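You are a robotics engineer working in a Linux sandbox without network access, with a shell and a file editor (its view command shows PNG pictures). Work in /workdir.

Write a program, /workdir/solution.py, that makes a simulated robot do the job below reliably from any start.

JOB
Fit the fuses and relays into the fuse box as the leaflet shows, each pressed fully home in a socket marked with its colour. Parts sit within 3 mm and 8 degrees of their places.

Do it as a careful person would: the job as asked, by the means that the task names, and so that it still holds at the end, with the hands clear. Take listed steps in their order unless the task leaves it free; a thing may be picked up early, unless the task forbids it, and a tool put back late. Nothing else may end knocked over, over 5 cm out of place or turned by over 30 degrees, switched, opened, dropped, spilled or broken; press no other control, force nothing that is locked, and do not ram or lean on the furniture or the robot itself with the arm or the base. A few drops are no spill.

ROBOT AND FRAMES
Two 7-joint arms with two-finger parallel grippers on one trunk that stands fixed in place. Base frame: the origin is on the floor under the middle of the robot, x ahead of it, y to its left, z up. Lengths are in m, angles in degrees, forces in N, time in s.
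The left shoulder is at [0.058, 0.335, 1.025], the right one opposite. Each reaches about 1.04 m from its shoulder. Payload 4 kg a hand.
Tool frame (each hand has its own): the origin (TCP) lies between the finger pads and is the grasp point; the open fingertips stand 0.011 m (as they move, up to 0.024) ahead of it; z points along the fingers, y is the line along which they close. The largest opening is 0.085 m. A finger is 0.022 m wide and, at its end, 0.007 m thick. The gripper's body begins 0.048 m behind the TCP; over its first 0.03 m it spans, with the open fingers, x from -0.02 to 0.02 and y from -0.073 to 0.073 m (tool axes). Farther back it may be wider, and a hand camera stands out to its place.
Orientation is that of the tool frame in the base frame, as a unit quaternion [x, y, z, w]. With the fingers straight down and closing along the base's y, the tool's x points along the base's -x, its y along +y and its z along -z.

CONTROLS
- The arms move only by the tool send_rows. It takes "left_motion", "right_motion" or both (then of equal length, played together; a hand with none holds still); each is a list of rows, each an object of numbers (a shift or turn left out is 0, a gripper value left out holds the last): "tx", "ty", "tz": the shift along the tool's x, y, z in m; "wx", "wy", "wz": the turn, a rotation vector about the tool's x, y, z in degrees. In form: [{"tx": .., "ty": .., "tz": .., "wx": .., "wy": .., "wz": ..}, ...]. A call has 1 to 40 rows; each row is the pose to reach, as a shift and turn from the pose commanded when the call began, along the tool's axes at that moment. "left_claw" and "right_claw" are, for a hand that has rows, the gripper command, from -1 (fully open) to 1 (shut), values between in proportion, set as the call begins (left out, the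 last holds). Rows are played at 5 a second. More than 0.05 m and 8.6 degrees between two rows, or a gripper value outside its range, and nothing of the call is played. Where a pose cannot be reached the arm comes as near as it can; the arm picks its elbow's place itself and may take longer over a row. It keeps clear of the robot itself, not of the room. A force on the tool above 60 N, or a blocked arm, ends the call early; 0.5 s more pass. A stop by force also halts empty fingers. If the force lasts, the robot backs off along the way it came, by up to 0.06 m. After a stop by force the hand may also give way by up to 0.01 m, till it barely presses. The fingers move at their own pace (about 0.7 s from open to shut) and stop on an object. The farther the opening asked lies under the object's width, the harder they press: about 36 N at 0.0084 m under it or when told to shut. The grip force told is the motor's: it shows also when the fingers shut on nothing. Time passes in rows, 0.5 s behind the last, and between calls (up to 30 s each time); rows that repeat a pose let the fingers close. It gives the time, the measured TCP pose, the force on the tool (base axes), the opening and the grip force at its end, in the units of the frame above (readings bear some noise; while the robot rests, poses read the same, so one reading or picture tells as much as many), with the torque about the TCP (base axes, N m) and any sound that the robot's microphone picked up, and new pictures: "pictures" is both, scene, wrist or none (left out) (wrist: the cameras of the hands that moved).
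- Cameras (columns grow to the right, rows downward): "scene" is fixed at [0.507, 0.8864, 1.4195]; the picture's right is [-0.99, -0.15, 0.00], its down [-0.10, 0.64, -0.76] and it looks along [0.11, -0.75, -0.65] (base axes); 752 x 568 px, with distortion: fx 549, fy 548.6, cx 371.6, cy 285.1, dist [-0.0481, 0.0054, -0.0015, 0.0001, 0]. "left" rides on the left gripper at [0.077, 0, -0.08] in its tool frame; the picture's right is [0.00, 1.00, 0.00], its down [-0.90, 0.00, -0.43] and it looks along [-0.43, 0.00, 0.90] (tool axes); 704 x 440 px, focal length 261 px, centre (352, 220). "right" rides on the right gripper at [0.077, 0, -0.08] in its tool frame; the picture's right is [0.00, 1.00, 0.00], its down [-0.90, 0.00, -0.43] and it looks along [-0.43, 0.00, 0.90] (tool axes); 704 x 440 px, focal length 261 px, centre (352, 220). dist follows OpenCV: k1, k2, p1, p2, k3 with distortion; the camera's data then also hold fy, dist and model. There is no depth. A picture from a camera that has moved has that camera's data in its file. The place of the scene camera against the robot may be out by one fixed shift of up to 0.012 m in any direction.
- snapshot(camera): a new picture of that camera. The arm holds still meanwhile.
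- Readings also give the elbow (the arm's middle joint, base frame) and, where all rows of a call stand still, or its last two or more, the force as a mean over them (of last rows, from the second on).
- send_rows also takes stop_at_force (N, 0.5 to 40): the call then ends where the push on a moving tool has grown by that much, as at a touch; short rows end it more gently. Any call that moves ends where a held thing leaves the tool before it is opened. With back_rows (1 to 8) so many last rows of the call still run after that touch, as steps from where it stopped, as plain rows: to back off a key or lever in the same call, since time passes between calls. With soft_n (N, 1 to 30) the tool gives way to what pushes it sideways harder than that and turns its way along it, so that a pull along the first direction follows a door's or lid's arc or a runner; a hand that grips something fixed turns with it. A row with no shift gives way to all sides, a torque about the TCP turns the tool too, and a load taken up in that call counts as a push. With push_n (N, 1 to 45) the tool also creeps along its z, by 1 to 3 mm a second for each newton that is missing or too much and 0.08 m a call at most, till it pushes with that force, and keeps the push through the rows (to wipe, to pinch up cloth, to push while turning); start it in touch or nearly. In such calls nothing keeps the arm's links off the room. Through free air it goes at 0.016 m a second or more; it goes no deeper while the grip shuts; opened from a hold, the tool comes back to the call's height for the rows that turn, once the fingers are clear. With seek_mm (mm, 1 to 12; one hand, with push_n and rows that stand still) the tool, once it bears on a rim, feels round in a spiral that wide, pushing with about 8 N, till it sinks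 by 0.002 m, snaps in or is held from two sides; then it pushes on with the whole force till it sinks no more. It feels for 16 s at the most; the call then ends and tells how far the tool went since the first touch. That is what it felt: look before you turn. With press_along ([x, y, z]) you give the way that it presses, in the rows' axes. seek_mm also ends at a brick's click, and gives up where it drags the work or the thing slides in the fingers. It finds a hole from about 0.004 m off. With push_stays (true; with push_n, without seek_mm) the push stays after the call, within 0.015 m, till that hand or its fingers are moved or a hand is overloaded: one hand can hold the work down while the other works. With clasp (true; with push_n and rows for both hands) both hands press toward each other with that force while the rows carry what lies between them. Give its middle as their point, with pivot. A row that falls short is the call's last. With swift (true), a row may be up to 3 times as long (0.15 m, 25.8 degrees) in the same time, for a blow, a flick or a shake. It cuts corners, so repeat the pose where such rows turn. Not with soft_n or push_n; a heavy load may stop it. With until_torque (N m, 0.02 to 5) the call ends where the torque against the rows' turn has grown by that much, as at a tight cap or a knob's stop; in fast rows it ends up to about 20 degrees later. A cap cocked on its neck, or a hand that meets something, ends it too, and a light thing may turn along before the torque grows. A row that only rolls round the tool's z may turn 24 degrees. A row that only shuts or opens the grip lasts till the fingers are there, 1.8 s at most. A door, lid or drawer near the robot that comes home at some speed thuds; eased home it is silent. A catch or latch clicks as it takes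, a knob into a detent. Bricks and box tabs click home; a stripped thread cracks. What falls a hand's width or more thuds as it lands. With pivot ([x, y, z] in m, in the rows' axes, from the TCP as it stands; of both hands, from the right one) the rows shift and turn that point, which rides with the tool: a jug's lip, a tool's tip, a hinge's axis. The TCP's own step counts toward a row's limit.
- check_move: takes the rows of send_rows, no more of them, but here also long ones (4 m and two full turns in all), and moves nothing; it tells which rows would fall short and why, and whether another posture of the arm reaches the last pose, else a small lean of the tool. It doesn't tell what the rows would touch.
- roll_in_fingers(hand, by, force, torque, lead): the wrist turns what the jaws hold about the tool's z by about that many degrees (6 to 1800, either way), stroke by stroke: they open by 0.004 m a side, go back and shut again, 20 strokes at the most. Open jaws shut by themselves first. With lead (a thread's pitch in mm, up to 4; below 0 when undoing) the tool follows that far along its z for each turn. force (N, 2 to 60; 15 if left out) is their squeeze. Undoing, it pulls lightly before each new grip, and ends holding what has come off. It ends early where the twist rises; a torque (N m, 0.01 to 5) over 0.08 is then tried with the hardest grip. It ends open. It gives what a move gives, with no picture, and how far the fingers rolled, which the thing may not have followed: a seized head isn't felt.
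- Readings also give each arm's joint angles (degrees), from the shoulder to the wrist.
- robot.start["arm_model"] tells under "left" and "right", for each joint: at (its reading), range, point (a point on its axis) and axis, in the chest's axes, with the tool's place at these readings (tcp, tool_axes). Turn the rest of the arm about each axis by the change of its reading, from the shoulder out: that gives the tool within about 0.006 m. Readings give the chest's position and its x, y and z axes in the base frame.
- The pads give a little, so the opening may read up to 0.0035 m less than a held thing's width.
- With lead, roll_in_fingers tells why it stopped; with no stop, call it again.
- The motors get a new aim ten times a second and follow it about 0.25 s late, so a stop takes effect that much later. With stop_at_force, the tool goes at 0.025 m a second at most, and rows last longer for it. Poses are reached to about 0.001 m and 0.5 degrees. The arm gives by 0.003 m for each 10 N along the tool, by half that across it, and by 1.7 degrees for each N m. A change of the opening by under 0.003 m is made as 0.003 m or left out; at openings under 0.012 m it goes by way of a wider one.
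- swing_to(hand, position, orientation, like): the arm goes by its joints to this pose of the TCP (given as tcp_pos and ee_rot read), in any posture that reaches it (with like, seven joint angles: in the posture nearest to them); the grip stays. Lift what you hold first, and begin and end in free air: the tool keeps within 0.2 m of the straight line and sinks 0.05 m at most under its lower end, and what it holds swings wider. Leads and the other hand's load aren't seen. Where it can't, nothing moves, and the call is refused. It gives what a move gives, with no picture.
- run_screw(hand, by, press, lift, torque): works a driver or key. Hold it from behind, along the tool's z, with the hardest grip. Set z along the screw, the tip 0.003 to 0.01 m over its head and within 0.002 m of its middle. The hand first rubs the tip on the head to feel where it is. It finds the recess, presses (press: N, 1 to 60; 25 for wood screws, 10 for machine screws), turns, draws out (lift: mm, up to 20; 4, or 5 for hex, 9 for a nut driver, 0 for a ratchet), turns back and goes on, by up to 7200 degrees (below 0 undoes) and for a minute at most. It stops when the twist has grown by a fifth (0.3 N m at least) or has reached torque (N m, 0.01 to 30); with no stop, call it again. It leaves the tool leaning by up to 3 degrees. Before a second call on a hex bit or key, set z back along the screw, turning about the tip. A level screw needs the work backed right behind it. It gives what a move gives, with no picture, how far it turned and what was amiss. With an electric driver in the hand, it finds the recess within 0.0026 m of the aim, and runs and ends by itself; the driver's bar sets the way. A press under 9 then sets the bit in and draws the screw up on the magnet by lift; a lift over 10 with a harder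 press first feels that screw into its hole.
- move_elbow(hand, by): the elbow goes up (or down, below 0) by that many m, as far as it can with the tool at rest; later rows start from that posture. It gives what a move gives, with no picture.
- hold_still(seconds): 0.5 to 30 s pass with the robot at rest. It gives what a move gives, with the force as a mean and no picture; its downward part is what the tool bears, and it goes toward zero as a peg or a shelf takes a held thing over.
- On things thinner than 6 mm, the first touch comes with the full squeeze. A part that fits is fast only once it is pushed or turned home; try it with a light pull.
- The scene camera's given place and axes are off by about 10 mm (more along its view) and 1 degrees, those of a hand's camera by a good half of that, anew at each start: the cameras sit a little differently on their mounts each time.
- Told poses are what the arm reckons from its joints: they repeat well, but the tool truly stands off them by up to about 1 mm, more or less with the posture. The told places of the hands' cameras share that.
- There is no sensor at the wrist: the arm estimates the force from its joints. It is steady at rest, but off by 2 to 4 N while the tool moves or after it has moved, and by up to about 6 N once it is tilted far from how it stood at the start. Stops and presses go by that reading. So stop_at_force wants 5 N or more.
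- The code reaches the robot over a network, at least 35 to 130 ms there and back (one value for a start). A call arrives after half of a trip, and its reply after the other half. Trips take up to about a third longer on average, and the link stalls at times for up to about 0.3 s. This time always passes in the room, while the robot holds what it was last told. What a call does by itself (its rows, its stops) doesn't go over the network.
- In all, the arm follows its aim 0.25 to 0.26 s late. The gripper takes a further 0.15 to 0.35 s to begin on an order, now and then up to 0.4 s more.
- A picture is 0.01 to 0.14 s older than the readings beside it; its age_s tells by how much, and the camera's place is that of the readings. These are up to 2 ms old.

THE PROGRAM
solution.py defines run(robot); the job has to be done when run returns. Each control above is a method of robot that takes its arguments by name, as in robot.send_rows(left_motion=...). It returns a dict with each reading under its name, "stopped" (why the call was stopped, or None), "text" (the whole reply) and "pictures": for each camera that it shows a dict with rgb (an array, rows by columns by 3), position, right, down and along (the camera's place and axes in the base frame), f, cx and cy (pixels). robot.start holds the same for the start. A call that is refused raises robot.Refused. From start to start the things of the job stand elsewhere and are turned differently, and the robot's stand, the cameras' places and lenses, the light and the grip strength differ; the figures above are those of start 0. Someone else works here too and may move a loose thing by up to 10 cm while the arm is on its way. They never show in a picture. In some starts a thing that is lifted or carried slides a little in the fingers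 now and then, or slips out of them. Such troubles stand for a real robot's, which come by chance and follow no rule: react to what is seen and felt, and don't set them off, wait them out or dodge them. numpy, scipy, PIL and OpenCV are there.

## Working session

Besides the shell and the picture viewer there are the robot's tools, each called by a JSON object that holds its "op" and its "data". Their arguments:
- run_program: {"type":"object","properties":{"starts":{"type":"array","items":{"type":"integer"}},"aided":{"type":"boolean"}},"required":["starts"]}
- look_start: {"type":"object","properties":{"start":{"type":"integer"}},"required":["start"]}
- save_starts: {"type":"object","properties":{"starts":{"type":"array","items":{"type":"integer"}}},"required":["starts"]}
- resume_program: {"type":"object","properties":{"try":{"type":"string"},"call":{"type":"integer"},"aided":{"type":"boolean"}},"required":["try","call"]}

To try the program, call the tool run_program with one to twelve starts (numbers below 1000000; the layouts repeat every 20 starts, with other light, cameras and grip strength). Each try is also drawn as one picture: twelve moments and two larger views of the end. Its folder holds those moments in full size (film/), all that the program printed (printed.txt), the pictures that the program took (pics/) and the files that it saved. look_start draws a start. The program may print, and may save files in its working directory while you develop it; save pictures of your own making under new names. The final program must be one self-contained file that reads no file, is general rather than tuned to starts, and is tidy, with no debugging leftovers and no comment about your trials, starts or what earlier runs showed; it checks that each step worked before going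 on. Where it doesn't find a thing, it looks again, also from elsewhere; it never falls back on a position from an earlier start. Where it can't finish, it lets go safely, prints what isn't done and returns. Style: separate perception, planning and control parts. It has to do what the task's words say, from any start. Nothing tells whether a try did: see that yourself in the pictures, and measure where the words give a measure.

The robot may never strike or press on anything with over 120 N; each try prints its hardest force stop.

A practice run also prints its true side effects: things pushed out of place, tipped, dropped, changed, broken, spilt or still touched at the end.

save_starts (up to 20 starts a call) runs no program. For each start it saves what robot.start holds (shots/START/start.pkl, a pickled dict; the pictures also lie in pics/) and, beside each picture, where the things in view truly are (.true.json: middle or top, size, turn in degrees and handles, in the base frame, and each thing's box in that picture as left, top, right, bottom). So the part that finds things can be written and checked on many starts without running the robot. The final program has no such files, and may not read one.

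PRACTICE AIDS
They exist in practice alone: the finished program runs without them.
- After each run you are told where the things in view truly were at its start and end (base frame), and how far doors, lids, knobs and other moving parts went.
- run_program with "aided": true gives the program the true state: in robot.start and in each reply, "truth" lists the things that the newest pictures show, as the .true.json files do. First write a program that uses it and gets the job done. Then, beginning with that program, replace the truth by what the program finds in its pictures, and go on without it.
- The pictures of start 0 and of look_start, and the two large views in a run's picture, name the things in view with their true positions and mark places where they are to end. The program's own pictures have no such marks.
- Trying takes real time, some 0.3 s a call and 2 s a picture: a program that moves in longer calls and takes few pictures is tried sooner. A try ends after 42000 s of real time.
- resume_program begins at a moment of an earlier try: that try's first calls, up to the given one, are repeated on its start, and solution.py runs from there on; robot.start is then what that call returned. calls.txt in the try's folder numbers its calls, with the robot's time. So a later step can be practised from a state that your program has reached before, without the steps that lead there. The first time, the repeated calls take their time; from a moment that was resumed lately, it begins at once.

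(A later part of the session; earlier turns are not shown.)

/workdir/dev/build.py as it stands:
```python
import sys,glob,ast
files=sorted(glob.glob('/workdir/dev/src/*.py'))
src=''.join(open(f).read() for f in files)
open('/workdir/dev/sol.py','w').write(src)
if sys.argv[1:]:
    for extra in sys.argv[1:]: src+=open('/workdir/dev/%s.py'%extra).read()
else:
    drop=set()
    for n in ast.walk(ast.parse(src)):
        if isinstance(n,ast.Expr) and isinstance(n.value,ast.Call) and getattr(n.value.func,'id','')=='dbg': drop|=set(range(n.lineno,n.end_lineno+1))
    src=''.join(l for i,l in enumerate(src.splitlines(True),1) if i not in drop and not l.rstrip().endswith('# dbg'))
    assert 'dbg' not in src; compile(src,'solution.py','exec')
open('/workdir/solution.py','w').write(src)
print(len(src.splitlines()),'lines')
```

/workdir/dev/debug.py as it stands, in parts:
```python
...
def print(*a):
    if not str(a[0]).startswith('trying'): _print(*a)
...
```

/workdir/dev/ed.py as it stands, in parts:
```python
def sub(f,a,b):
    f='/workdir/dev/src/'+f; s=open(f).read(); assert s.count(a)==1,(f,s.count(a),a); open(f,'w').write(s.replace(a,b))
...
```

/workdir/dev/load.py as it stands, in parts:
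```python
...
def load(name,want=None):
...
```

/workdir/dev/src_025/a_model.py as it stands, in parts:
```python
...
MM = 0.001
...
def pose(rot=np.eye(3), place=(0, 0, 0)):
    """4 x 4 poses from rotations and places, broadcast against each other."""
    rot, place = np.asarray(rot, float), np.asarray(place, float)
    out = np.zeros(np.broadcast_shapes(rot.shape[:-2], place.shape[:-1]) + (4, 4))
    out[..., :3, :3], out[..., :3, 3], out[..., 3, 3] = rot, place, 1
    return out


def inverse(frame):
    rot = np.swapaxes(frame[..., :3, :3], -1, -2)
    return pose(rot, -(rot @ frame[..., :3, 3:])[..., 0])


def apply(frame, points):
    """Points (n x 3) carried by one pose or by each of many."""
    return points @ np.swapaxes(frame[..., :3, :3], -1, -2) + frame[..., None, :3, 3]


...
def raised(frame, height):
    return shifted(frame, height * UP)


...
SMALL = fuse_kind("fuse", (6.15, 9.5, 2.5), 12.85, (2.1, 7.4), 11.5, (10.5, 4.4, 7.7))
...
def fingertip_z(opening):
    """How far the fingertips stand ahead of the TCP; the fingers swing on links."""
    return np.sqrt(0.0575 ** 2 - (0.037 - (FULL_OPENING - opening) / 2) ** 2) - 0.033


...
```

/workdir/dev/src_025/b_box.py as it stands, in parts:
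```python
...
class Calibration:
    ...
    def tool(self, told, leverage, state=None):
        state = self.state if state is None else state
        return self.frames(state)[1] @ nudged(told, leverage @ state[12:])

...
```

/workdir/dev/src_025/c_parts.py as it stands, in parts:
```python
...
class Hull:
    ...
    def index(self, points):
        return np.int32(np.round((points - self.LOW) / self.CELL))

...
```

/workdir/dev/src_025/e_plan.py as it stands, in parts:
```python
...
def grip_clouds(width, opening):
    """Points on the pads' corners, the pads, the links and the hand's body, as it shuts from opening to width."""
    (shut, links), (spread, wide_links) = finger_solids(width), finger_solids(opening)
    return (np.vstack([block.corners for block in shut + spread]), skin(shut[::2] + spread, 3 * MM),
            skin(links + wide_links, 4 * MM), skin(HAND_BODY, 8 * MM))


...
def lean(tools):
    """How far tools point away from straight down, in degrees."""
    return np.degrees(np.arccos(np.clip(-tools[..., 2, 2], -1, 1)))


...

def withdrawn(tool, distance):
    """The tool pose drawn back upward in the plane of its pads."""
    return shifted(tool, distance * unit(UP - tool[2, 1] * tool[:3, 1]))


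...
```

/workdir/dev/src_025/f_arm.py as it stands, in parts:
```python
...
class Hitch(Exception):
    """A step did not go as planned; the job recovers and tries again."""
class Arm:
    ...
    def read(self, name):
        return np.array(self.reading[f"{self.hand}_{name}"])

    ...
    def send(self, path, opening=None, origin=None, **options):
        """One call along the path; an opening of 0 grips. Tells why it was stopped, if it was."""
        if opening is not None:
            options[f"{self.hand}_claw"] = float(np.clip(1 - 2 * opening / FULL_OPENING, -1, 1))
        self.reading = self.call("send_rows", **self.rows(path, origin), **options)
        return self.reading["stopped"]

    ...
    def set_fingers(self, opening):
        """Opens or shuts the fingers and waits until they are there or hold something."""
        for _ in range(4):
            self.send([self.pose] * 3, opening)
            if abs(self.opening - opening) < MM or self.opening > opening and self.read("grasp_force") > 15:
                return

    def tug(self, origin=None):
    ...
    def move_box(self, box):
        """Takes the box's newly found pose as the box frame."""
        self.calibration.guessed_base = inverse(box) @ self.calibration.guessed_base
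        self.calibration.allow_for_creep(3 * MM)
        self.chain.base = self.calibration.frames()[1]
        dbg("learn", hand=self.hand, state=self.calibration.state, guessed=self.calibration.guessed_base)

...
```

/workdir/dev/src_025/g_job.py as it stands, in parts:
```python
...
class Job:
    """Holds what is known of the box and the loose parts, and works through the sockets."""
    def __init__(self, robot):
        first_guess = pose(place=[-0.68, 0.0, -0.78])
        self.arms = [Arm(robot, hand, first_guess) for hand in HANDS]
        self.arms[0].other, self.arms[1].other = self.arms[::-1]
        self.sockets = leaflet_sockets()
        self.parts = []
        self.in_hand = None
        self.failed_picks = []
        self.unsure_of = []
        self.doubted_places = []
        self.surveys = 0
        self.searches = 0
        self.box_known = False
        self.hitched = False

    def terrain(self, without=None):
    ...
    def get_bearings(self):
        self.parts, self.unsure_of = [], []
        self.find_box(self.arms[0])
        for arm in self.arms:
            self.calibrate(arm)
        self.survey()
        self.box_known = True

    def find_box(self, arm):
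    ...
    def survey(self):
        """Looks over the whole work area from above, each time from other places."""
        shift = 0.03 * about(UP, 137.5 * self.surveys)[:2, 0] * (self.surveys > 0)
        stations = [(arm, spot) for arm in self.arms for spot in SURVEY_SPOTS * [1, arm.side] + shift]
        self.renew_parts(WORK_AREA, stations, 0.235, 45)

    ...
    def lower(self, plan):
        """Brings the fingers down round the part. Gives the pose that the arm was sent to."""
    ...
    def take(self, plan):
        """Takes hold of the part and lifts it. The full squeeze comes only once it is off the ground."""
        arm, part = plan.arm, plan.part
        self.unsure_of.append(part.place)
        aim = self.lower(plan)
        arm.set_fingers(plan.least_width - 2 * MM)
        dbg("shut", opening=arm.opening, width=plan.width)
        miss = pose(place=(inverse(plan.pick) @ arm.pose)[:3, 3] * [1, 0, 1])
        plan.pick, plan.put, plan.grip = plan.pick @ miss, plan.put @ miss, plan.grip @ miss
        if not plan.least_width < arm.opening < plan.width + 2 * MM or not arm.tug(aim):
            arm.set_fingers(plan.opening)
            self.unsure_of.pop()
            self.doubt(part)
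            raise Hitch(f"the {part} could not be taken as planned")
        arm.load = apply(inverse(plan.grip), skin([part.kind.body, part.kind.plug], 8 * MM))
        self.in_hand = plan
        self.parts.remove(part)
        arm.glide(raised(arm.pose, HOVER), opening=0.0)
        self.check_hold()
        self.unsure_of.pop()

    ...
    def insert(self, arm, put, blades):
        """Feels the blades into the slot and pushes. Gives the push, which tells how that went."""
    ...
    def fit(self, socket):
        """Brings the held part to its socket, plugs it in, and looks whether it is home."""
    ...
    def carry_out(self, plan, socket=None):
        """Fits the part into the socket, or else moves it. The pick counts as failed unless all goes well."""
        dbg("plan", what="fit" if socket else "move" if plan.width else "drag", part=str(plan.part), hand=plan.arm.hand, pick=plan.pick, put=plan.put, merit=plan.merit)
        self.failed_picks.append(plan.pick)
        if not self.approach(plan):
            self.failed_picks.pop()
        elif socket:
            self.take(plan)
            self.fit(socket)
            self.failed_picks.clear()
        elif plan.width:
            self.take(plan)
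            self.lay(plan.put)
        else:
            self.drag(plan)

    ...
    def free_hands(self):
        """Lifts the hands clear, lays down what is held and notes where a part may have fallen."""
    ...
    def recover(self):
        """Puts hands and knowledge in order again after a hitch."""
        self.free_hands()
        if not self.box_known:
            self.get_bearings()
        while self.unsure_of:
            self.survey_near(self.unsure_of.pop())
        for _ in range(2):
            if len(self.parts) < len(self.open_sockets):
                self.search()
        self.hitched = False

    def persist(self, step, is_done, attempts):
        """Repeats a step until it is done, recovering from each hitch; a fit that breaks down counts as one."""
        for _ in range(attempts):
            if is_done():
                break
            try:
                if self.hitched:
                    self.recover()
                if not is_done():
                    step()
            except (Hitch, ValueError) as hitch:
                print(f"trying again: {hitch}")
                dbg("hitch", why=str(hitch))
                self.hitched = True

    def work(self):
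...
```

```bash
cd /workdir && export OMP_NUM_THREADS=1 OPENBLAS_NUM_THREADS=1 && cat dev/ed.py && cat > /tmp/e.py <<'EOF'
import sys; sys.path.insert(0,'/workdir/dev')
from ed import *
sub('e_plan','''def withdrawn(tool, distance):''','''def ground_gap(plan, tool):
    """The gap that the open pads must keep to the ground, or 0 where it does not matter or cannot be spared.

    Pads that shut right at the foot of a small fuse can force it into the ground.
    """
    pads, body = grip_clouds(plan.width, plan.opening)[0], plan.part.kind.body.corners
    height = apply(tool, pads)[:, 2].min() - apply(plan.part.frame, body)[:, 2].min()
    if plan.part.kind is not SMALL or not 0.8 * MM < height < 2.2 * MM:
        return 0.0
    return 1.5 * MM - (fingertip_z(plan.width) - fingertip_z(plan.opening)) * tool[2, 2]


def withdrawn(tool, distance):''')
sub('f_arm','''        """Opens or shuts the fingers and waits until they are there or hold something."""
        for _ in range(4):
            self.send([self.pose] * 3, opening)
            if abs(self.opening - opening) < MM or self.opening > opening and self.read("grasp_force") > 15:
                return
''','''        """Opens or shuts the fingers and waits until they are there, or until shutting meets resistance."""
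        for _ in range(4):
            resisted = self.send([self.pose] * 3, opening) or self.read("grasp_force") > 15
            if abs(self.opening - opening) < MM or self.opening > opening and resisted:
                return

    def stand_off(self, aim, gap):
        """From the pose it was sent to, feels for the ground and rises from it by the gap. Gives the new aim."""
        origin, aim = aim, raised(aim, -gap - MM)
        before = self.pose[2, 3]  # dbg
        self.send([aim] * 2, origin=origin)
        height = self.pose[2, 3] + gap
        rise = height - aim[2, 3]
        for _ in range(3):
            origin, aim = aim, raised(aim, rise)
            self.send([aim], origin=origin)
            rise = height - self.pose[2, 3]
            if rise < 0.3 * MM:
                break
        dbg("stand_off", before=(before - height + gap) * 1e3, after=(gap - rise) * 1e3, gap=gap * 1e3, steps=_ + 1, lean=lean(aim))
        return aim
''')
sub('g_job','''        """Takes hold of the part and lifts it. The full squeeze comes only once it is off the ground."""
        arm, part = plan.arm, plan.part
        self.unsure_of.append(part.place)
        aim = self.lower(plan)
        arm.set_fingers''','''        """Takes hold of the part and lifts it.

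        The fingers pause just short of it to touch it gently, and squeeze fully only once it is off the ground.
        """
        arm, part = plan.arm, plan.part
        self.unsure_of.append(part.place)
        aim = self.lower(plan)
        if gap := ground_gap(plan, aim):
            aim = arm.stand_off(aim, gap)
        arm.send([arm.pose] * 2, plan.width + 2 * MM)
        arm.set_fingers''')
sub('g_job','''        self.searches = 0
        self.box_known = False
''','''        self.searches = 0
        self.setbacks = 0
        self.box_known = False
''')
sub('g_job','''        self.survey()
        self.box_known = True
''','''        self.survey()
        self.box_known, self.setbacks = True, 0
''')
sub('g_job','''            self.fit(socket)
            self.failed_picks.clear()
''','''            self.fit(socket)
            self.failed_picks, self.setbacks = [], 0
''')
sub('g_job','''        """Puts hands and knowledge in order again after a hitch."""
        self.free_hands()
        if not self.box_known:
''','''        """Puts hands and knowledge in order again after a hitch; after several in a row, from the beginning."""
        self.free_hands()
        if not self.box_known or self.setbacks > 3:
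''')
sub('g_job','''                self.hitched = True
''','''                self.hitched, self.setbacks = True, self.setbacks + 1
''')
EOF
python3 /tmp/e.py && python3 dev/build.py && python3 dev/lint.py; grep -n "def search_box" -A32 dev/src/b_box.py; grep -n "class Calibration" -A100 dev/src/b_box.py
```

```text
def sub(f,a,b):
    f='/workdir/dev/src/'+f; s=open(f).read(); assert s.count(a)==1,(f,s.count(a),a); open(f,'w').write(s.replace(a,b))
def cut(f,a,b,new):
    """replace from the start of a up to (not including) b; b=None: to the end"""
    f='/workdir/dev/src/'+f; s=open(f).read(); assert s.count(a)==1,(f,s.count(a),a); i=s.index(a); j=len(s) if b is None else s.index(b,i+1)
    open(f,'w').write(s[:i]+new+s[j:])
178:def search_box(view, heights, yaws):
179-    """The pose (in the view's frame) at which the pattern of labels matches best."""
180-    cell, half = 2 * MM, np.array([0.078, 0.116])
181-    pattern = np.zeros(np.int32(2 * half / cell * 4), np.float32)
182-    for socket in leaflet_sockets():
183-        middle, size = np.split(np.array(socket.label), 2)
184-        (x0, y0), (x1, y1) = np.int32(np.round((half + [middle - size, middle + size]) / cell * 4))
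185-        pattern[x0:x1, y0:y1] = 1
186-    pattern = cv2.GaussianBlur(cv2.resize(pattern, None, fx=0.25, fy=0.25, interpolation=cv2.INTER_AREA), (0, 0), 0.8)
187-    middle = view.on_level(view.centre, 0.0)
188-    xs, ys = np.arange(-0.25, 0.25, cell), np.arange(-0.36, 0.36, cell)
189-    grid = np.stack(np.meshgrid(xs, ys, [0.0], indexing="ij"), -1)[:, :, 0]
190-    best = (-1.0, None)
191-    for z, yaw in itertools.product(heights, yaws):
192-        plane = pose(about(UP, yaw), middle + z * UP)
193-        flat = sample(view.light, view.project(grid, inverse(plane) @ view.camera))
194-        flat = flat - cv2.GaussianBlur(flat, (0, 0), 6)
195-        _, score, _, (j, i) = cv2.minMaxLoc(cv2.matchTemplate(flat, pattern, cv2.TM_CCOEFF_NORMED))
196-        if score > best[0]:
197-            best = (score, plane @ pose(place=[*(np.array([xs[i], ys[j]]) + half - cell / 2), 0]))
198-    return best[1]
199-
200-
201-def fit_to_labels(view, blocks, reaches=(4, 2.5, 1.5), trust=2 * MM):
202-    """Sets the view's camera pose by the labels that it shows. Returns their edges, or None if too few match."""
203-    guess, move = view.camera, np.zeros(6)
204-    doubt = np.array([1, 1, 1, 3, 3, 3]) * trust
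205-    shown = view.sees(LABELS.points) & in_line_of_sight(guess[:3, 3], LABELS.points, blocks)
206-    for reach in reaches:
207-        edges = LABELS.find(view, nudged(guess, move), reach)
208-        edges = edges.only(view.sees(edges.points) & in_line_of_sight(guess[:3, 3], edges.points, blocks))
209-        if len(edges.points) < 25:
210-            return None
228:class Calibration:
229-    """What one arm has learnt from the labels: its camera's mount, its base in the box frame and its joints' errors."""
230-
231-    DOUBT = np.repeat([0.03, 0.02, 0.03, 0.02, 0.002], [3, 3, 3, 3, 7])
232-
233-    def __init__(self, base):
234-        self.guessed_base, self.state, self.spread = base, np.zeros(19), np.diag(self.DOUBT ** 2)
235-
236-    def frames(self, state=None):
237-        """The mount and the base."""
238-        state = self.state if state is None else state
239-        return nudged(CAMERA_IN_TOOL, state[:6]), nudged(np.eye(4), state[6:12]) @ self.guessed_base
240-
241-    def tool(self, told, leverage, state=None):
242-        state = self.state if state is None else state
243-        return self.frames(state)[1] @ nudged(told, leverage @ state[12:])
244-
245-    def allow_for_creep(self, by):
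246-        """The tray is loose, so the box may have slid or turned on the table since it was last seen."""
247-        self.spread[[6, 7, 11], [6, 7, 11]] += np.square([by, by, 2 * by])
248-
249-    def learn(self, sights, opening=None):
250-        """Takes in new sights. With an opening, the pads in the same pictures also pin the mount down."""
251-        before, prior, pads = self.state, np.linalg.cholesky(np.linalg.inv(self.spread)).T, []
252-
253-        def misses(state):
254-            mount, base = self.frames(state)
255-            pixels = np.concatenate([sight.edges.misses(self.tool(sight.told, sight.leverage, state) @ mount)
256-                                     for sight in sights] + [2 * edges.misses(mount) for edges in pads])
257-            return np.r_[0.3 * pixels / (1 + 4 * pixels ** 2) ** 0.25, prior @ (state - before), base[2, :2] / 0.002]
258-
259-        for reach in (6, 3, 2, None) if opening else (None,):
260-            fit = least_squares(misses, self.state, x_scale=self.DOUBT)
261-            self.state, self.spread = fit.x, np.linalg.inv(fit.jac.T @ fit.jac)
262-            if reach:
263-                pads = [pad_outline(opening).find(sight.edges.view, self.frames()[0], reach) for sight in sights]Traceback (most recent call last):
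  File "/tmp/e.py", line 3, in <module>
    sub('e_plan','''def withdrawn(tool, distance):''','''def ground_gap(plan, tool):
    ~~~^^^^^^^^^^^^^^^^^^^^^^^^^^^^^^^^^^^^^^^^^^^^^^^^^^^^^^^^^^^^^^^^^^^^^^^^^^^^^
        """The gap that the open pads must keep to the ground, or 0 where it does not matter or cannot be spared.
        ^^^^^^^^^^^^^^^^^^^^^^^^^^^^^^^^^^^^^^^^^^^^^^^^^^^^^^^^^^^^^^^^^^^^^^^^^^^^^^^^^^^^^^^^^^^^^^^^^^^^^^^^^
    ...<9 lines>...
    
    
    def withdrawn(tool, distance):''')
    ^^^^^^^^^^^^^^^^^^^^^^^^^^^^^^^^^^
  File "/workdir/dev/ed.py", line 2, in sub
    f='/workdir/dev/src/'+f; s=open(f).read(); assert s.count(a)==1,(f,s.count(a),a); open(f,'w').write(s.replace(a,b))
                               ~~~~^^^
FileNotFoundError: [Errno 2] No such file or directory: '/workdir/dev/src/e_plan'
```

```bash
cd /workdir && export OMP_NUM_THREADS=1 OPENBLAS_NUM_THREADS=1 && sed -i "s/sub('e_plan'/sub('e_plan.py'/; s/sub('f_arm'/sub('f_arm.py'/; s/sub('g_job'/sub('g_job.py'/" /tmp/e.py && cat >> /tmp/e.py <<'EOF'
sub('f_arm.py','''        self.calibration.guessed_base = inverse(box) @ self.calibration.guessed_base
        self.calibration.allow_for_creep(3 * MM)
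''','''        self.calibration.guess_anew(inverse(box) @ self.chain.base)
''')
sub('b_box.py','''    def allow_for_creep(self, by):''','''    def guess_anew(self, base):
        """Drops what is known of the base for a rough guess."""
        self.guessed_base, self.state[6:12] = base, 0
        self.spread[6:12], self.spread[:, 6:12] = 0, 0
        self.spread[6:12, 6:12] = np.diag(self.DOUBT[6:12] ** 2)

    def allow_for_creep(self, by):''')
EOF
python3 /tmp/e.py && python3 dev/build.py && python3 dev/lint.py; grep -n "def nudged" -A6 dev/src/*.py; cat > dev/rebear.py <<'EOF'


# ---- test wrapper: once in each try the box is taken for lost
_at = [int(np.random.default_rng(int(_tm.time() * 1e3) % 2 ** 31).choice([4, 8, 12, 15, 17]))]
_advance = Job.advance
def _adv(self, socket):
    if _at and self.sockets.index(socket) == _at[0]:
        _print('rebear at', _at.pop()); self.setbacks = 4
        raise Hitch('FORCED')
    _advance(self, socket)
Job.advance = _adv
EOF
timeout 400 python3 dev/kinsim.py 3 7; python3 dev/build.py debug rebear
```

```text
2425 lines
dev/src/b_box.py:7:def nudged(frame, by):
dev/src/b_box.py-8-    """The frame moved by a shift and a turn (six numbers) along its own axes."""
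dev/src/b_box.py-9-    return frame @ pose(turn(by[..., 3:]), by[..., :3])
dev/src/b_box.py-10-
dev/src/b_box.py-11-
dev/src/b_box.py-12-def sample(image, pixels):
dev/src/b_box.py-13-    """The image's values at pixel places of any leading shape."""
start 3 cpu 34 calls 550 rows 2743 moves 9 drags 1 swings 0 elbows 14 nowatch 0 short 0 hitches []
start 7 cpu 36 calls 601 rows 2790 moves 13 drags 0 swings 0 elbows 13 nowatch 0 short 0 hitches []
2502 lines
```

{"op": "run_program", "data": {"starts": [610,611,612,613,614,615,616,617,618,619]}}

```text
start 610: the program ran to its end; ended at 1450 s after 1104 calls; force stops 0; side effects: none; picture: runs/035_start610/film.png
truly, at the start (base frame, m): ten amp fuse middle [0.817, 0.091, 0.748], turned 10.0 degrees; fifteen amp fuse middle [0.75, 0.404, 0.748], turned -179.0 degrees; five amp fuse middle [0.547, 0.167, 0.748], turned -141.0 degrees; twenty amp fuse middle [0.771, 0.473, 0.748], turned -146.0 degrees; thirty amp fuse middle [0.762, 0.235, 0.748], turned -126.0 degrees; fifteen amp fuse middle [0.563, 0.414, 0.748], turned -175.0 degrees; ten amp fuse middle [0.588, 0.258, 0.748], turned 8.0 degrees; thirty amp fuse middle [0.739, 0.476, 0.748], turned -97.0 degrees; five amp fuse middle [0.771, 0.293, 0.748], turned -115.0 degrees; twenty amp fuse middle [0.575, 0.362, 0.748], turned 48.0 degrees; large forty amp fuse middle [0.562, -0.144, 0.749], turned 124.0 degrees; large sixty amp fuse middle [0.556, -0.018, 0.749], turned -61.0 degrees; large fifty amp fuse middle [0.556, -0.184, 0.749], turned -12.0 degrees; large forty amp fuse middle [0.779, -0.228, 0.749], turned -177.0 degrees; horn relay middle [0.69, -0.296, 0.766], turned -110.0 degrees; fan relay middle [0.641, -0.143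, 0.759], turned -105.0 degrees
truly, at the end (base frame, m): ten amp fuse middle [0.684, 0.144, 0.794], turned 90.0 degrees; fifteen amp fuse middle [0.638, 0.144, 0.794], turned 90.0 degrees; five amp fuse middle [0.638, 0.118, 0.794], turned 91.0 degrees; twenty amp fuse middle [0.638, 0.092, 0.794], turned 91.0 degrees; thirty amp fuse middle [0.684, 0.118, 0.794], turned 90.0 degrees; fifteen amp fuse middle [0.684, 0.17, 0.794], turned 90.0 degrees; ten amp fuse middle [0.638, 0.17, 0.794], turned 90.0 degrees; thirty amp fuse middle [0.638, 0.066, 0.794], turned 90.0 degrees; five amp fuse middle [0.684, 0.092, 0.794], turned 90.0 degrees; twenty amp fuse middle [0.684, 0.066, 0.794], turned 90.0 degrees; large forty amp fuse middle [0.64, 0.014, 0.802], turned -90.0 degrees; large sixty amp fuse middle [0.64, -0.016, 0.801], turned -90.0 degrees; large fifty amp fuse middle [0.69, 0.014, 0.801], turned -90.0 degrees; large forty amp fuse middle [0.69, -0.016, 0.802], turned -90.0 degrees; horn relay middle [0.742, 0.16, 0.804], turned 179.0 degrees; fan relay middle [0.742, 0.1, 0.804], turned 180.0 degrees
rebear at 12
calls 1104 cpu 103 wall 2051 hitches 2

start 611: the program ran to its end; ended at 1510 s after 1108 calls; force stops 0; side effects: none; picture: runs/035_start611/film.png
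truly, at the start (base frame, m): ten amp fuse middle [0.609, 0.182, 0.748], turned 5.0 degrees; fifteen amp fuse middle [0.623, 0.415, 0.748], turned 148.0 degrees; five amp fuse middle [0.821, 0.458, 0.748], turned 33.0 degrees; twenty amp fuse middle [0.656, 0.519, 0.748], turned -73.0 degrees; thirty amp fuse middle [0.709, 0.583, 0.743], turned 133.0 degrees; fifteen amp fuse middle [0.607, 0.271, 0.748], turned 126.0 degrees; ten amp fuse middle [0.569, 0.212, 0.743], turned 69.0 degrees; thirty amp fuse middle [0.744, 0.303, 0.748], turned 152.0 degrees; five amp fuse middle [0.758, 0.555, 0.743], turned 98.0 degrees; twenty amp fuse middle [0.691, 0.363, 0.748], turned -52.0 degrees; large forty amp fuse middle [0.691, -0.055, 0.749], turned 97.0 degrees; large sixty amp fuse middle [0.815, -0.18, 0.749], turned 174.0 degrees; large fifty amp fuse middle [0.701, -0.254, 0.749], turned 154.0 degrees; large forty amp fuse middle [0.618, -0.039, 0.749], turned 174.0 degrees; horn relay middle [0.565, -0.014, 0.754], turned -107.0 degrees; fan relay middle [0.6, -0.169, 0.759], turned 108.0 degrees
truly, at the end (base frame, m): ten amp fuse middle [0.734, 0.194, 0.794], turned 91.0 degrees; fifteen amp fuse middle [0.734, 0.22, 0.794], turned 90.0 degrees; five amp fuse middle [0.735, 0.142, 0.794], turned 90.0 degrees; twenty amp fuse middle [0.734, 0.116, 0.794], turned 90.0 degrees; thirty amp fuse middle [0.688, 0.116, 0.794], turned 92.0 degrees; fifteen amp fuse middle [0.689, 0.194, 0.794], turned 91.0 degrees; ten amp fuse middle [0.688, 0.22, 0.794], turned 90.0 degrees; thirty amp fuse middle [0.735, 0.168, 0.794], turned 90.0 degrees; five amp fuse middle [0.689, 0.168, 0.794], turned 91.0 degrees; twenty amp fuse middle [0.688, 0.142, 0.794], turned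 90.0 degrees; large forty amp fuse middle [0.74, 0.034, 0.801], turned -91.0 degrees; large sixty amp fuse middle [0.691, 0.034, 0.802], turned -91.0 degrees; large fifty amp fuse middle [0.74, 0.064, 0.802], turned -91.0 degrees; large forty amp fuse middle [0.69, 0.064, 0.802], turned -90.0 degrees; horn relay middle [0.792, 0.21, 0.804], turned 180.0 degrees; fan relay middle [0.792, 0.15, 0.804], turned -179.0 degrees
rebear at 4
calls 1108 cpu 121 wall 2001 hitches 2

start 612: the program ran to its end; ended at 1396 s after 1055 calls; force stops 0; side effects: none; picture: runs/035_start612/film.png
truly, at the start (base frame, m): ten amp fuse middle [0.589, 0.298, 0.748], turned -16.0 degrees; fifteen amp fuse middle [0.637, 0.427, 0.748], turned 36.0 degrees; five amp fuse middle [0.822, 0.235, 0.748], turned -130.0 degrees; twenty amp fuse middle [0.727, 0.295, 0.748], turned 89.0 degrees; thirty amp fuse middle [0.649, 0.589, 0.743], turned -54.0 degrees; fifteen amp fuse middle [0.519, 0.088, 0.743], turned -178.0 degrees; ten amp fuse middle [0.748, 0.453, 0.748], turned -23.0 degrees; thirty amp fuse middle [0.695, 0.446, 0.748], turned -95.0 degrees; five amp fuse middle [0.718, 0.523, 0.748], turned 86.0 degrees; twenty amp fuse middle [0.552, 0.173, 0.748], turned 27.0 degrees; large forty amp fuse middle [0.757, -0.237, 0.749], turned -134.0 degrees; large sixty amp fuse middle [0.568, -0.057, 0.749], turned 129.0 degrees; large fifty amp fuse middle [0.555, -0.162, 0.749], turned -157.0 degrees; large forty amp fuse middle [0.536, 0.049, 0.762], turned 1.0 degrees; horn relay middle [0.654, -0.06, 0.759], turned -53.0 degrees; fan relay middle [0.668, -0.278, 0.759], turned 65.0 degrees
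truly, at the end (base frame, m): ten amp fuse middle [0.684, 0.194, 0.794], turned 89.0 degrees; fifteen amp fuse middle [0.684, 0.22, 0.794], turned 90.0 degrees; five amp fuse middle [0.638, 0.168, 0.794], turned 90.0 degrees; twenty amp fuse middle [0.639, 0.142, 0.794], turned 90.0 degrees; thirty amp fuse middle [0.684, 0.168, 0.794], turned 90.0 degrees; fifteen amp fuse middle [0.639, 0.194, 0.794], turned 90.0 degrees; ten amp fuse middle [0.638, 0.22, 0.794], turned 90.0 degrees; thirty amp fuse middle [0.638, 0.116, 0.794], turned 90.0 degrees; five amp fuse middle [0.685, 0.142, 0.794], turned 90.0 degrees; twenty amp fuse middle [0.684, 0.116, 0.794], turned 90.0 degrees; large forty amp fuse middle [0.69, 0.034, 0.802], turned -89.0 degrees; large sixty amp fuse middle [0.64, 0.034, 0.801], turned -90.0 degrees; large fifty amp fuse middle [0.69, 0.064, 0.802], turned -90.0 degrees; large forty amp fuse middle [0.64, 0.064, 0.802], turned 90.0 degrees; horn relay middle [0.742, 0.21, 0.804], turned 180.0 degrees; fan relay middle [0.742, 0.15, 0.804], turned 179.0 degrees
rebear at 4
calls 1055 cpu 108 wall 1963 hitches 1

start 613: the program ran to its end; ended at 1544 s after 1192 calls; force stops 0; side effects: none; picture: runs/035_start613/film.png
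truly, at the start (base frame, m): ten amp fuse middle [0.629, 0.058, 0.748], turned -169.0 degrees; fifteen amp fuse middle [0.702, 0.088, 0.748], turned 179.0 degrees; five amp fuse middle [0.56, 0.209, 0.748], turned -158.0 degrees; twenty amp fuse middle [0.582, 0.123, 0.748], turned 16.0 degrees; thirty amp fuse middle [0.638, 0.237, 0.748], turned -31.0 degrees; fifteen amp fuse middle [0.813, 0.028, 0.748], turned 103.0 degrees; ten amp fuse middle [0.735, 0.276, 0.748], turned 80.0 degrees; thirty amp fuse middle [0.504, 0.112, 0.743], turned 75.0 degrees; five amp fuse middle [0.821, 0.163, 0.748], turned 36.0 degrees; twenty amp fuse middle [0.755, 0.244, 0.748], turned 99.0 degrees; large forty amp fuse middle [0.761, -0.428, 0.749], turned -124.0 degrees; large sixty amp fuse middle [0.726, -0.435, 0.749], turned -99.0 degrees; large fifty amp fuse middle [0.641, -0.426, 0.749], turned -138.0 degrees; large forty amp fuse middle [0.781, -0.606, 0.744], turned -96.0 degrees; horn relay middle [0.76, -0.334, 0.759], turned 75.0 degrees; fan relay middle [0.561, -0.454, 0.759], turned 42.0 degrees
truly, at the end (base frame, m): ten amp fuse middle [0.638, -0.03, 0.794], turned 91.0 degrees; fifteen amp fuse middle [0.639, -0.056, 0.794], turned 90.0 degrees; five amp fuse middle [0.638, -0.082, 0.794], turned 90.0 degrees; twenty amp fuse middle [0.684, -0.134, 0.794], turned -90.0 degrees; thirty amp fuse middle [0.638, -0.134, 0.794], turned 90.0 degrees; fifteen amp fuse middle [0.685, -0.03, 0.794], turned 90.0 degrees; ten amp fuse middle [0.685, -0.056, 0.794], turned 90.0 degrees; thirty amp fuse middle [0.685, -0.082, 0.794], turned 90.0 degrees; five amp fuse middle [0.685, -0.108, 0.794], turned 90.0 degrees; twenty amp fuse middle [0.639, -0.108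, 0.794], turned 90.0 degrees; large forty amp fuse middle [0.641, -0.186, 0.802], turned -90.0 degrees; large sixty amp fuse middle [0.641, -0.216, 0.801], turned -91.0 degrees; large fifty amp fuse middle [0.691, -0.186, 0.802], turned -90.0 degrees; large forty amp fuse middle [0.691, -0.216, 0.802], turned -90.0 degrees; horn relay middle [0.742, -0.04, 0.804], turned 180.0 degrees; fan relay middle [0.742, -0.1, 0.804], turned 0.0 degrees
rebear at 17
calls 1192 cpu 134 wall 2165 hitches 4

start 614: the program ran to its end; ended at 1560 s after 1160 calls; force stops 0; side effects: none; picture: runs/035_start614/film.png
truly, at the start (base frame, m): ten amp fuse middle [0.76, 0.133, 0.748], turned 2.0 degrees; fifteen amp fuse middle [0.688, 0.159, 0.748], turned 155.0 degrees; five amp fuse middle [0.563, 0.057, 0.748], turned 32.0 degrees; twenty amp fuse middle [0.766, 0.198, 0.748], turned -163.0 degrees; thirty amp fuse middle [0.513, 0.014, 0.743], turned 68.0 degrees; fifteen amp fuse middle [0.779, 0.326, 0.748], turned 24.0 degrees; ten amp fuse middle [0.739, 0.422, 0.743], turned 19.0 degrees; thirty amp fuse middle [0.707, 0.213, 0.748], turned 4.0 degrees; five amp fuse middle [0.549, 0.374, 0.748], turned -21.0 degrees; twenty amp fuse middle [0.592, 0.374, 0.748], turned -174.0 degrees; large forty amp fuse middle [0.759, -0.308, 0.749], turned 162.0 degrees; large sixty amp fuse middle [0.68, -0.432, 0.749], turned 176.0 degrees; large fifty amp fuse middle [0.748, -0.205, 0.749], turned -139.0 degrees; large forty amp fuse middle [0.549, -0.051, 0.749], turned 86.0 degrees; horn relay middle [0.562, -0.261, 0.759], turned 91.0 degrees; fan relay middle [0.645, -0.303, 0.759], turned 107.0 degrees
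truly, at the end (base frame, m): ten amp fuse middle [0.638, 0.07, 0.794], turned 90.0 degrees; fifteen amp fuse middle [0.639, 0.044, 0.794], turned 90.0 degrees; five amp fuse middle [0.684, -0.008, 0.794], turned 90.0 degrees; twenty amp fuse middle [0.685, -0.034, 0.794], turned -91.0 degrees; thirty amp fuse middle [0.638, -0.034, 0.794], turned -90.0 degrees; fifteen amp fuse middle [0.684, 0.07, 0.794], turned 90.0 degrees; ten amp fuse middle [0.684, 0.044, 0.794], turned 90.0 degrees; thirty amp fuse middle [0.684, 0.018, 0.794], turned 91.0 degrees; five amp fuse middle [0.638, 0.018, 0.794], turned 91.0 degrees; twenty amp fuse middle [0.639, -0.008, 0.794], turned 90.0 degrees; large forty amp fuse middle [0.64, -0.086, 0.801], turned -89.0 degrees; large sixty amp fuse middle [0.64, -0.116, 0.802], turned -91.0 degrees; large fifty amp fuse middle [0.691, -0.086, 0.802], turned -90.0 degrees; large forty amp fuse middle [0.69, -0.116, 0.801], turned -89.0 degrees; horn relay middle [0.742, 0.06, 0.804], turned -179.0 degrees; fan relay middle [0.742, 0.0, 0.804], turned -180.0 degrees
rebear at 8
calls 1160 cpu 133 wall 2126 hitches 2

start 615: the program ran to its end; ended at 1437 s after 1083 calls; force stops 0; side effects: none; picture: runs/035_start615/film.png
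truly, at the start (base frame, m): ten amp fuse middle [0.58, 0.552, 0.743], turned 101.0 degrees; fifteen amp fuse middle [0.773, 0.457, 0.748], turned -48.0 degrees; five amp fuse middle [0.569, 0.346, 0.748], turned -19.0 degrees; twenty amp fuse middle [0.571, 0.485, 0.748], turned -170.0 degrees; thirty amp fuse middle [0.576, 0.287, 0.748], turned -80.0 degrees; fifteen amp fuse middle [0.545, 0.513, 0.748], turned 173.0 degrees; ten amp fuse middle [0.629, 0.328, 0.748], turned -98.0 degrees; thirty amp fuse middle [0.703, 0.488, 0.748], turned -160.0 degrees; five amp fuse middle [0.55, 0.47, 0.748], turned -176.0 degrees; twenty amp fuse middle [0.787, 0.428, 0.748], turned -55.0 degrees; large forty amp fuse middle [0.641, -0.274, 0.749], turned 107.0 degrees; large sixty amp fuse middle [0.556, -0.155, 0.749], turned -125.0 degrees; large fifty amp fuse middle [0.79, -0.118, 0.749], turned -67.0 degrees; large forty amp fuse middle [0.511, -0.048, 0.744], turned -174.0 degrees; horn relay middle [0.736, -0.082, 0.759], turned 38.0 degrees; fan relay middle [0.74, -0.172, 0.759], turned 76.0 degrees
truly, at the end (base frame, m): ten amp fuse middle [0.685, 0.194, 0.794], turned 90.0 degrees; fifteen amp fuse middle [0.684, 0.22, 0.794], turned 90.0 degrees; five amp fuse middle [0.685, 0.142, 0.794], turned 90.0 degrees; twenty amp fuse middle [0.639, 0.142, 0.794], turned 90.0 degrees; thirty amp fuse middle [0.685, 0.168, 0.794], turned 90.0 degrees; fifteen amp fuse middle [0.639, 0.194, 0.794], turned 88.0 degrees; ten amp fuse middle [0.638, 0.22, 0.794], turned 90.0 degrees; thirty amp fuse middle [0.639, 0.116, 0.794], turned 90.0 degrees; five amp fuse middle [0.638, 0.168, 0.794], turned 89.0 degrees; twenty amp fuse middle [0.685, 0.116, 0.794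], turned 90.0 degrees; large forty amp fuse middle [0.64, 0.064, 0.802], turned 89.0 degrees; large sixty amp fuse middle [0.64, 0.034, 0.801], turned -90.0 degrees; large fifty amp fuse middle [0.69, 0.064, 0.801], turned -91.0 degrees; large forty amp fuse middle [0.691, 0.034, 0.802], turned -90.0 degrees; horn relay middle [0.742, 0.21, 0.804], turned -180.0 degrees; fan relay middle [0.742, 0.15, 0.804], turned -180.0 degrees
rebear at 8
calls 1083 cpu 131 wall 1970 hitches 3

start 616: the program ran to its end; ended at 1470 s after 1079 calls; force stops 0; side effects: none; picture: runs/035_start616/film.png
truly, at the start (base frame, m): ten amp fuse middle [0.758, 0.404, 0.748], turned 98.0 degrees; fifteen amp fuse middle [0.693, 0.436, 0.748], turned -135.0 degrees; five amp fuse middle [0.641, 0.329, 0.748], turned -40.0 degrees; twenty amp fuse middle [0.627, 0.28, 0.748], turned -44.0 degrees; thirty amp fuse middle [0.762, 0.237, 0.748], turned -30.0 degrees; fifteen amp fuse middle [0.788, 0.421, 0.748], turned -23.0 degrees; ten amp fuse middle [0.625, 0.429, 0.748], turned -64.0 degrees; thirty amp fuse middle [0.766, 0.275, 0.748], turned -150.0 degrees; five amp fuse middle [0.556, 0.349, 0.748], turned 17.0 degrees; twenty amp fuse middle [0.55, 0.27, 0.748], turned 163.0 degrees; large forty amp fuse middle [0.783, -0.109, 0.749], turned -171.0 degrees; large sixty amp fuse middle [0.548, -0.318, 0.749], turned -88.0 degrees; large fifty amp fuse middle [0.802, -0.374, 0.744], turned 93.0 degrees; large forty amp fuse middle [0.774, -0.177, 0.749], turned -9.0 degrees; horn relay middle [0.545, 0.063, 0.761], turned 7.0 degrees; fan relay middle [0.581, -0.157, 0.759], turned 67.0 degrees
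truly, at the end (base frame, m): ten amp fuse middle [0.638, 0.17, 0.794], turned 89.0 degrees; fifteen amp fuse middle [0.638, 0.144, 0.794], turned 91.0 degrees; five amp fuse middle [0.684, 0.092, 0.794], turned 90.0 degrees; twenty amp fuse middle [0.638, 0.092, 0.794], turned 90.0 degrees; thirty amp fuse middle [0.684, 0.118, 0.794], turned 90.0 degrees; fifteen amp fuse middle [0.684, 0.17, 0.794], turned 90.0 degrees; ten amp fuse middle [0.684, 0.144, 0.794], turned 90.0 degrees; thirty amp fuse middle [0.638, 0.066, 0.794], turned 91.0 degrees; five amp fuse middle [0.638, 0.118, 0.794], turned 90.0 degrees; large sixty amp fuse middle [0.64, -0.016, 0.801], turned -89.0 degrees; large forty amp fuse middle [0.64, 0.014, 0.802], turned -90.0 degrees; horn relay middle [0.742, 0.16, 0.804], turned 180.0 degrees; fan relay middle [0.742, 0.1, 0.804], turned 180.0 degrees; fog relay middle [0.742, 0.04, 0.804], turned -180.0 degrees; pump relay middle [0.742, -0.02, 0.804], turned -180.0 degrees
rebear at 17
calls 1079 cpu 133 wall 2023 hitches 1

start 617: the program ran to its end; ended at 1431 s after 1126 calls; force stops 0; side effects: none; picture: runs/035_start617/film.png
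truly, at the start (base frame, m): ten amp fuse middle [0.808, 0.036, 0.748], turned -27.0 degrees; fifteen amp fuse middle [0.569, 0.049, 0.748], turned -175.0 degrees; five amp fuse middle [0.694, 0.258, 0.748], turned -107.0 degrees; twenty amp fuse middle [0.55, 0.38, 0.748], turned -150.0 degrees; thirty amp fuse middle [0.628, 0.342, 0.748], turned -38.0 degrees; fifteen amp fuse middle [0.564, 0.336, 0.748], turned -55.0 degrees; ten amp fuse middle [0.695, 0.354, 0.748], turned 66.0 degrees; thirty amp fuse middle [0.579, 0.284, 0.748], turned -134.0 degrees; five amp fuse middle [0.563, 0.238, 0.748], turned 125.0 degrees; twenty amp fuse middle [0.767, 0.374, 0.748], turned -57.0 degrees; large forty amp fuse middle [0.55, -0.162, 0.749], turned -94.0 degrees; large sixty amp fuse middle [0.574, -0.301, 0.749], turned 108.0 degrees; large fifty amp fuse middle [0.636, -0.377, 0.744], turned 92.0 degrees; large forty amp fuse middle [0.584, -0.12, 0.749], turned 94.0 degrees; horn relay middle [0.557, -0.039, 0.759], turned -56.0 degrees; fan relay middle [0.537, -0.383, 0.754], turned -8.0 degrees
truly, at the end (base frame, m): ten amp fuse middle [0.685, 0.144, 0.794], turned 90.0 degrees; fifteen amp fuse middle [0.639, 0.144, 0.794], turned 90.0 degrees; five amp fuse middle [0.639, 0.118, 0.794], turned 89.0 degrees; twenty amp fuse middle [0.638, 0.092, 0.794], turned 90.0 degrees; thirty amp fuse middle [0.639, 0.066, 0.794], turned 90.0 degrees; fifteen amp fuse middle [0.685, 0.17, 0.794], turned 90.0 degrees; ten amp fuse middle [0.639, 0.17, 0.794], turned 90.0 degrees; thirty amp fuse middle [0.685, 0.118, 0.794], turned 91.0 degrees; five amp fuse middle [0.685, 0.092, 0.794], turned 90.0 degrees; twenty amp fuse middle [0.685, 0.066, 0.794],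 turned 90.0 degrees; large forty amp fuse middle [0.691, -0.016, 0.801], turned -90.0 degrees; large sixty amp fuse middle [0.641, -0.016, 0.802], turned -91.0 degrees; large fifty amp fuse middle [0.69, 0.014, 0.802], turned -90.0 degrees; large forty amp fuse middle [0.641, 0.014, 0.801], turned -90.0 degrees; horn relay middle [0.742, 0.16, 0.804], turned -180.0 degrees; fan relay middle [0.742, 0.1, 0.804], turned 179.0 degrees
rebear at 15
calls 1126 cpu 110 wall 2045 hitches 2

start 618: the program ran to its end; ended at 1366 s after 1055 calls; force stops 0; side effects: none; picture: runs/035_start618/film.png
truly, at the start (base frame, m): ten amp fuse middle [0.577, 0.198, 0.748], turned 90.0 degrees; fifteen amp fuse middle [0.636, 0.389, 0.748], turned -78.0 degrees; five amp fuse middle [0.596, 0.397, 0.748], turned -33.0 degrees; twenty amp fuse middle [0.657, 0.421, 0.748], turned 26.0 degrees; thirty amp fuse middle [0.775, 0.332, 0.748], turned -132.0 degrees; fifteen amp fuse middle [0.645, 0.251, 0.748], turned 6.0 degrees; ten amp fuse middle [0.643, 0.217, 0.748], turned -148.0 degrees; thirty amp fuse middle [0.622, 0.217, 0.748], turned -89.0 degrees; five amp fuse middle [0.629, 0.467, 0.743], turned 13.0 degrees; twenty amp fuse middle [0.824, 0.326, 0.748], turned -63.0 degrees; large forty amp fuse middle [0.741, -0.262, 0.749], turned -139.0 degrees; large sixty amp fuse middle [0.688, -0.16, 0.762], turned -5.0 degrees; large fifty amp fuse middle [0.511, -0.317, 0.744], turned -172.0 degrees; large forty amp fuse middle [0.769, -0.225, 0.749], turned -98.0 degrees; horn relay middle [0.556, -0.06, 0.759], turned -73.0 degrees; fan relay middle [0.547, -0.125, 0.761], turned -13.0 degrees
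truly, at the end (base frame, m): ten amp fuse middle [0.685, 0.094, 0.794], turned 90.0 degrees; fifteen amp fuse middle [0.685, 0.12, 0.794], turned 90.0 degrees; five amp fuse middle [0.684, 0.042, 0.794], turned 90.0 degrees; twenty amp fuse middle [0.639, 0.042, 0.794], turned 90.0 degrees; thirty amp fuse middle [0.685, 0.068, 0.794], turned 90.0 degrees; fifteen amp fuse middle [0.638, 0.094, 0.794], turned 90.0 degrees; ten amp fuse middle [0.639, 0.12, 0.794], turned 90.0 degrees; thirty amp fuse middle [0.639, 0.016, 0.794], turned 90.0 degrees; five amp fuse middle [0.639, 0.068, 0.794], turned 91.0 degrees; twenty amp fuse middle [0.685, 0.016, 0.794], turned 91.0 degrees; large forty amp fuse middle [0.641, -0.036, 0.802], turned -90.0 degrees; large sixty amp fuse middle [0.641, -0.066, 0.801], turned 90.0 degrees; large fifty amp fuse middle [0.691, -0.036, 0.802], turned 90.0 degrees; large forty amp fuse middle [0.69, -0.066, 0.802], turned -89.0 degrees; horn relay middle [0.742, 0.11, 0.804], turned -180.0 degrees; fan relay middle [0.742, 0.05, 0.804], turned 180.0 degrees
rebear at 12
calls 1055 cpu 114 wall 1903 hitches 2

start 619: the program ran to its end; ended at 1411 s after 1064 calls; force stops 0; side effects: none; picture: runs/035_start619/film.png
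truly, at the start (base frame, m): ten amp fuse middle [0.553, 0.018, 0.748], turned -99.0 degrees; fifteen amp fuse middle [0.759, 0.13, 0.748], turned 113.0 degrees; five amp fuse middle [0.82, 0.21, 0.748], turned 166.0 degrees; twenty amp fuse middle [0.759, 0.283, 0.748], turned -169.0 degrees; thirty amp fuse middle [0.707, 0.264, 0.748], turned 177.0 degrees; fifteen amp fuse middle [0.786, 0.17, 0.748], turned -19.0 degrees; ten amp fuse middle [0.655, 0.373, 0.748], turned -18.0 degrees; thirty amp fuse middle [0.64, 0.269, 0.748], turned 15.0 degrees; five amp fuse middle [0.632, 0.336, 0.748], turned 42.0 degrees; twenty amp fuse middle [0.557, 0.168, 0.748], turned 141.0 degrees; large forty amp fuse middle [0.568, -0.21, 0.749], turned -38.0 degrees; large sixty amp fuse middle [0.754, -0.306, 0.749], turned -40.0 degrees; large fifty amp fuse middle [0.508, -0.226, 0.744], turned -122.0 degrees; large forty amp fuse middle [0.557, -0.338, 0.749], turned 145.0 degrees; horn relay middle [0.701, -0.455, 0.764], turned 175.0 degrees; fan relay middle [0.78, -0.231, 0.759], turned -60.0 degrees
truly, at the end (base frame, m): ten amp fuse middle [0.638, 0.07, 0.794], turned 90.0 degrees; fifteen amp fuse middle [0.638, 0.044, 0.794], turned 91.0 degrees; five amp fuse middle [0.638, 0.018, 0.794], turned 91.0 degrees; twenty amp fuse middle [0.638, -0.008, 0.794], turned 90.0 degrees; thirty amp fuse middle [0.638, -0.034, 0.794], turned -90.0 degrees; fifteen amp fuse middle [0.685, 0.07, 0.794], turned 90.0 degrees; ten amp fuse middle [0.684, 0.044, 0.794], turned 89.0 degrees; thirty amp fuse middle [0.684, 0.018, 0.794], turned 90.0 degrees; five amp fuse middle [0.685, -0.008, 0.794], turned 90.0 degrees; twenty amp fuse middle [0.684, -0.034, 0.794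], turned -90.0 degrees; large forty amp fuse middle [0.64, -0.086, 0.801], turned -90.0 degrees; large sixty amp fuse middle [0.641, -0.116, 0.802], turned -90.0 degrees; large fifty amp fuse middle [0.69, -0.086, 0.801], turned -91.0 degrees; large forty amp fuse middle [0.69, -0.116, 0.802], turned -91.0 degrees; horn relay middle [0.742, 0.06, 0.804], turned -91.0 degrees; fan relay middle [0.742, 0.0, 0.805], turned 180.0 degrees
rebear at 4
calls 1064 cpu 109 wall 1964 hitches 1
```

```bash
cd /workdir && export OMP_NUM_THREADS=1 OPENBLAS_NUM_THREADS=1 && python3 dev/build.py && cp solution.py dev/final_036.py && cat > /tmp/s.py <<'EOF'
import pickle,glob,sys,numpy as np,collections
def logs(r):
    for d in sorted(glob.glob('/workdir/runs/%s_start*'%r)):
        f=glob.glob(d+'/**/log.pkl',recursive=True)
        if f: yield d[-3:],pickle.load(open(f[0],'rb'))
for r in sys.argv[1:]:
    S=[];ins=collections.Counter();last=None
    for k,L in logs(r):
        S+=[l for l in L if l.get('tag')=='stand_off']
        for l in L:
            if l.get('tag')=='plan': last=l
            if l.get('tag')=='hitch' and l['why']!='FORCED' and r=='035': print(k,l['n'],last and last['what'],l['why'])
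            if l.get('tag')=='inserted': ins[('large' if 'large' in l['socket'] else 'relay' if 'relay' in l['socket'] else 'small',bool(l['snapped']))]+=1
            if l.get('tag')=='pressed': ins['pressed']+=1
        if r=='035': print('   ',k,'calib edges',[l['n_edges'] for l in L if l.get('tag')=='calib'][-12:])
    print(r,sorted(ins.items(),key=str))
    if S:
        for name,sel in(('steep',lambda s:s['lean']<35),('low',lambda s:s['lean']>=35)):
            s=[x for x in S if sel(x)]
            for key in('before','gap','after','steps'): print(name,len(s),key,np.percentile([x[key] for x in s],[0,10,50,90,100]).round(2))
EOF
python3 /tmp/s.py 022 035
```

```text
2425 lines
022 [('pressed', 1), (('large', False), 1), (('large', True), 40), (('relay', False), 1), (('relay', True), 39), (('small', False), 5), (('small', True), 100)]
610 882 move the left arm did not get where it was sent (stopped in row 12 (left hand): the held thing left the tool; the commanded pose is now the measured one)
    610 calib edges [210, 233, 216, 219, 223, 207, 217, 219, 225, 216, 236, 249]
611 354 move the fingers met something beside the red large fuse
    611 calib edges [254, 236, 250, 234, 232, 244, 231, 233, 224, 241, 257, 252]
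    612 calib edges [228, 237, 232, 209, 231, 228, 245, 234, 235, 231, 252, 258]
613 219 fit the right arm did not get where it was sent (stopped in row 13 (right hand): the held thing left the tool; the commanded pose is now the measured one)
613 394 move the right arm did not get where it was sent (stopped in row 17 (right hand): the held thing left the tool; the commanded pose is now the measured one)
613 871 fit the yellow fuse did not go into its socket
    613 calib edges [219, 231, 222, 210, 219, 213, 215, 208, 217, 201, 228, 249]
614 1071 move the red fuse slipped out of the fingers
    614 calib edges [213, 240, 221, 223, 230, 224, 219, 217, 225, 230, 236, 250]
615 330 fit the right arm did not get where it was sent (stopped in row 20 (right hand): the held thing left the tool; the commanded pose is now the measured one)
615 403 move the orange large fuse is not where it was seen
    615 calib edges [215, 235, 221, 222, 221, 219, 217, 214, 225, 229, 240, 247]
    616 calib edges [210, 232, 219, 208, 217, 216, 210, 210, 220, 210, 230, 247]
617 955 fit the tan fuse did not go into its socket
    617 calib edges [220, 238, 222, 221, 226, 224, 226, 222, 224, 222, 235, 252]
618 299 move the right arm did not get where it was sent (stopped in row 9 (right hand): the held thing left the tool; the commanded pose is now the measured one)
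    618 calib edges [222, 234, 219, 226, 230, 219, 217, 212, 217, 219, 238, 251]
    619 calib edges [232, 244, 241, 227, 237, 230, 245, 234, 239, 231, 258, 260]
035 [(('large', True), 40), (('relay', True), 40), (('small', False), 8), (('small', True), 100)]
steep 49 before [0.  0.5 1.  1.4 2.1]
steep 49 gap [1.67 1.87 1.91 1.91 1.91]
steep 49 after [1.6  1.78 2.1  2.44 3.6 ]
steep 49 steps [1. 1. 1. 2. 3.]
low 103 before [-0.   0.1  0.4  1.   1.5]
low 103 gap [1.63 1.7  1.7  1.74 1.8 ]
low 103 after [1.5 1.7 2.1 2.5 3.1]
low 103 steps [1. 1. 1. 2. 3.]
```

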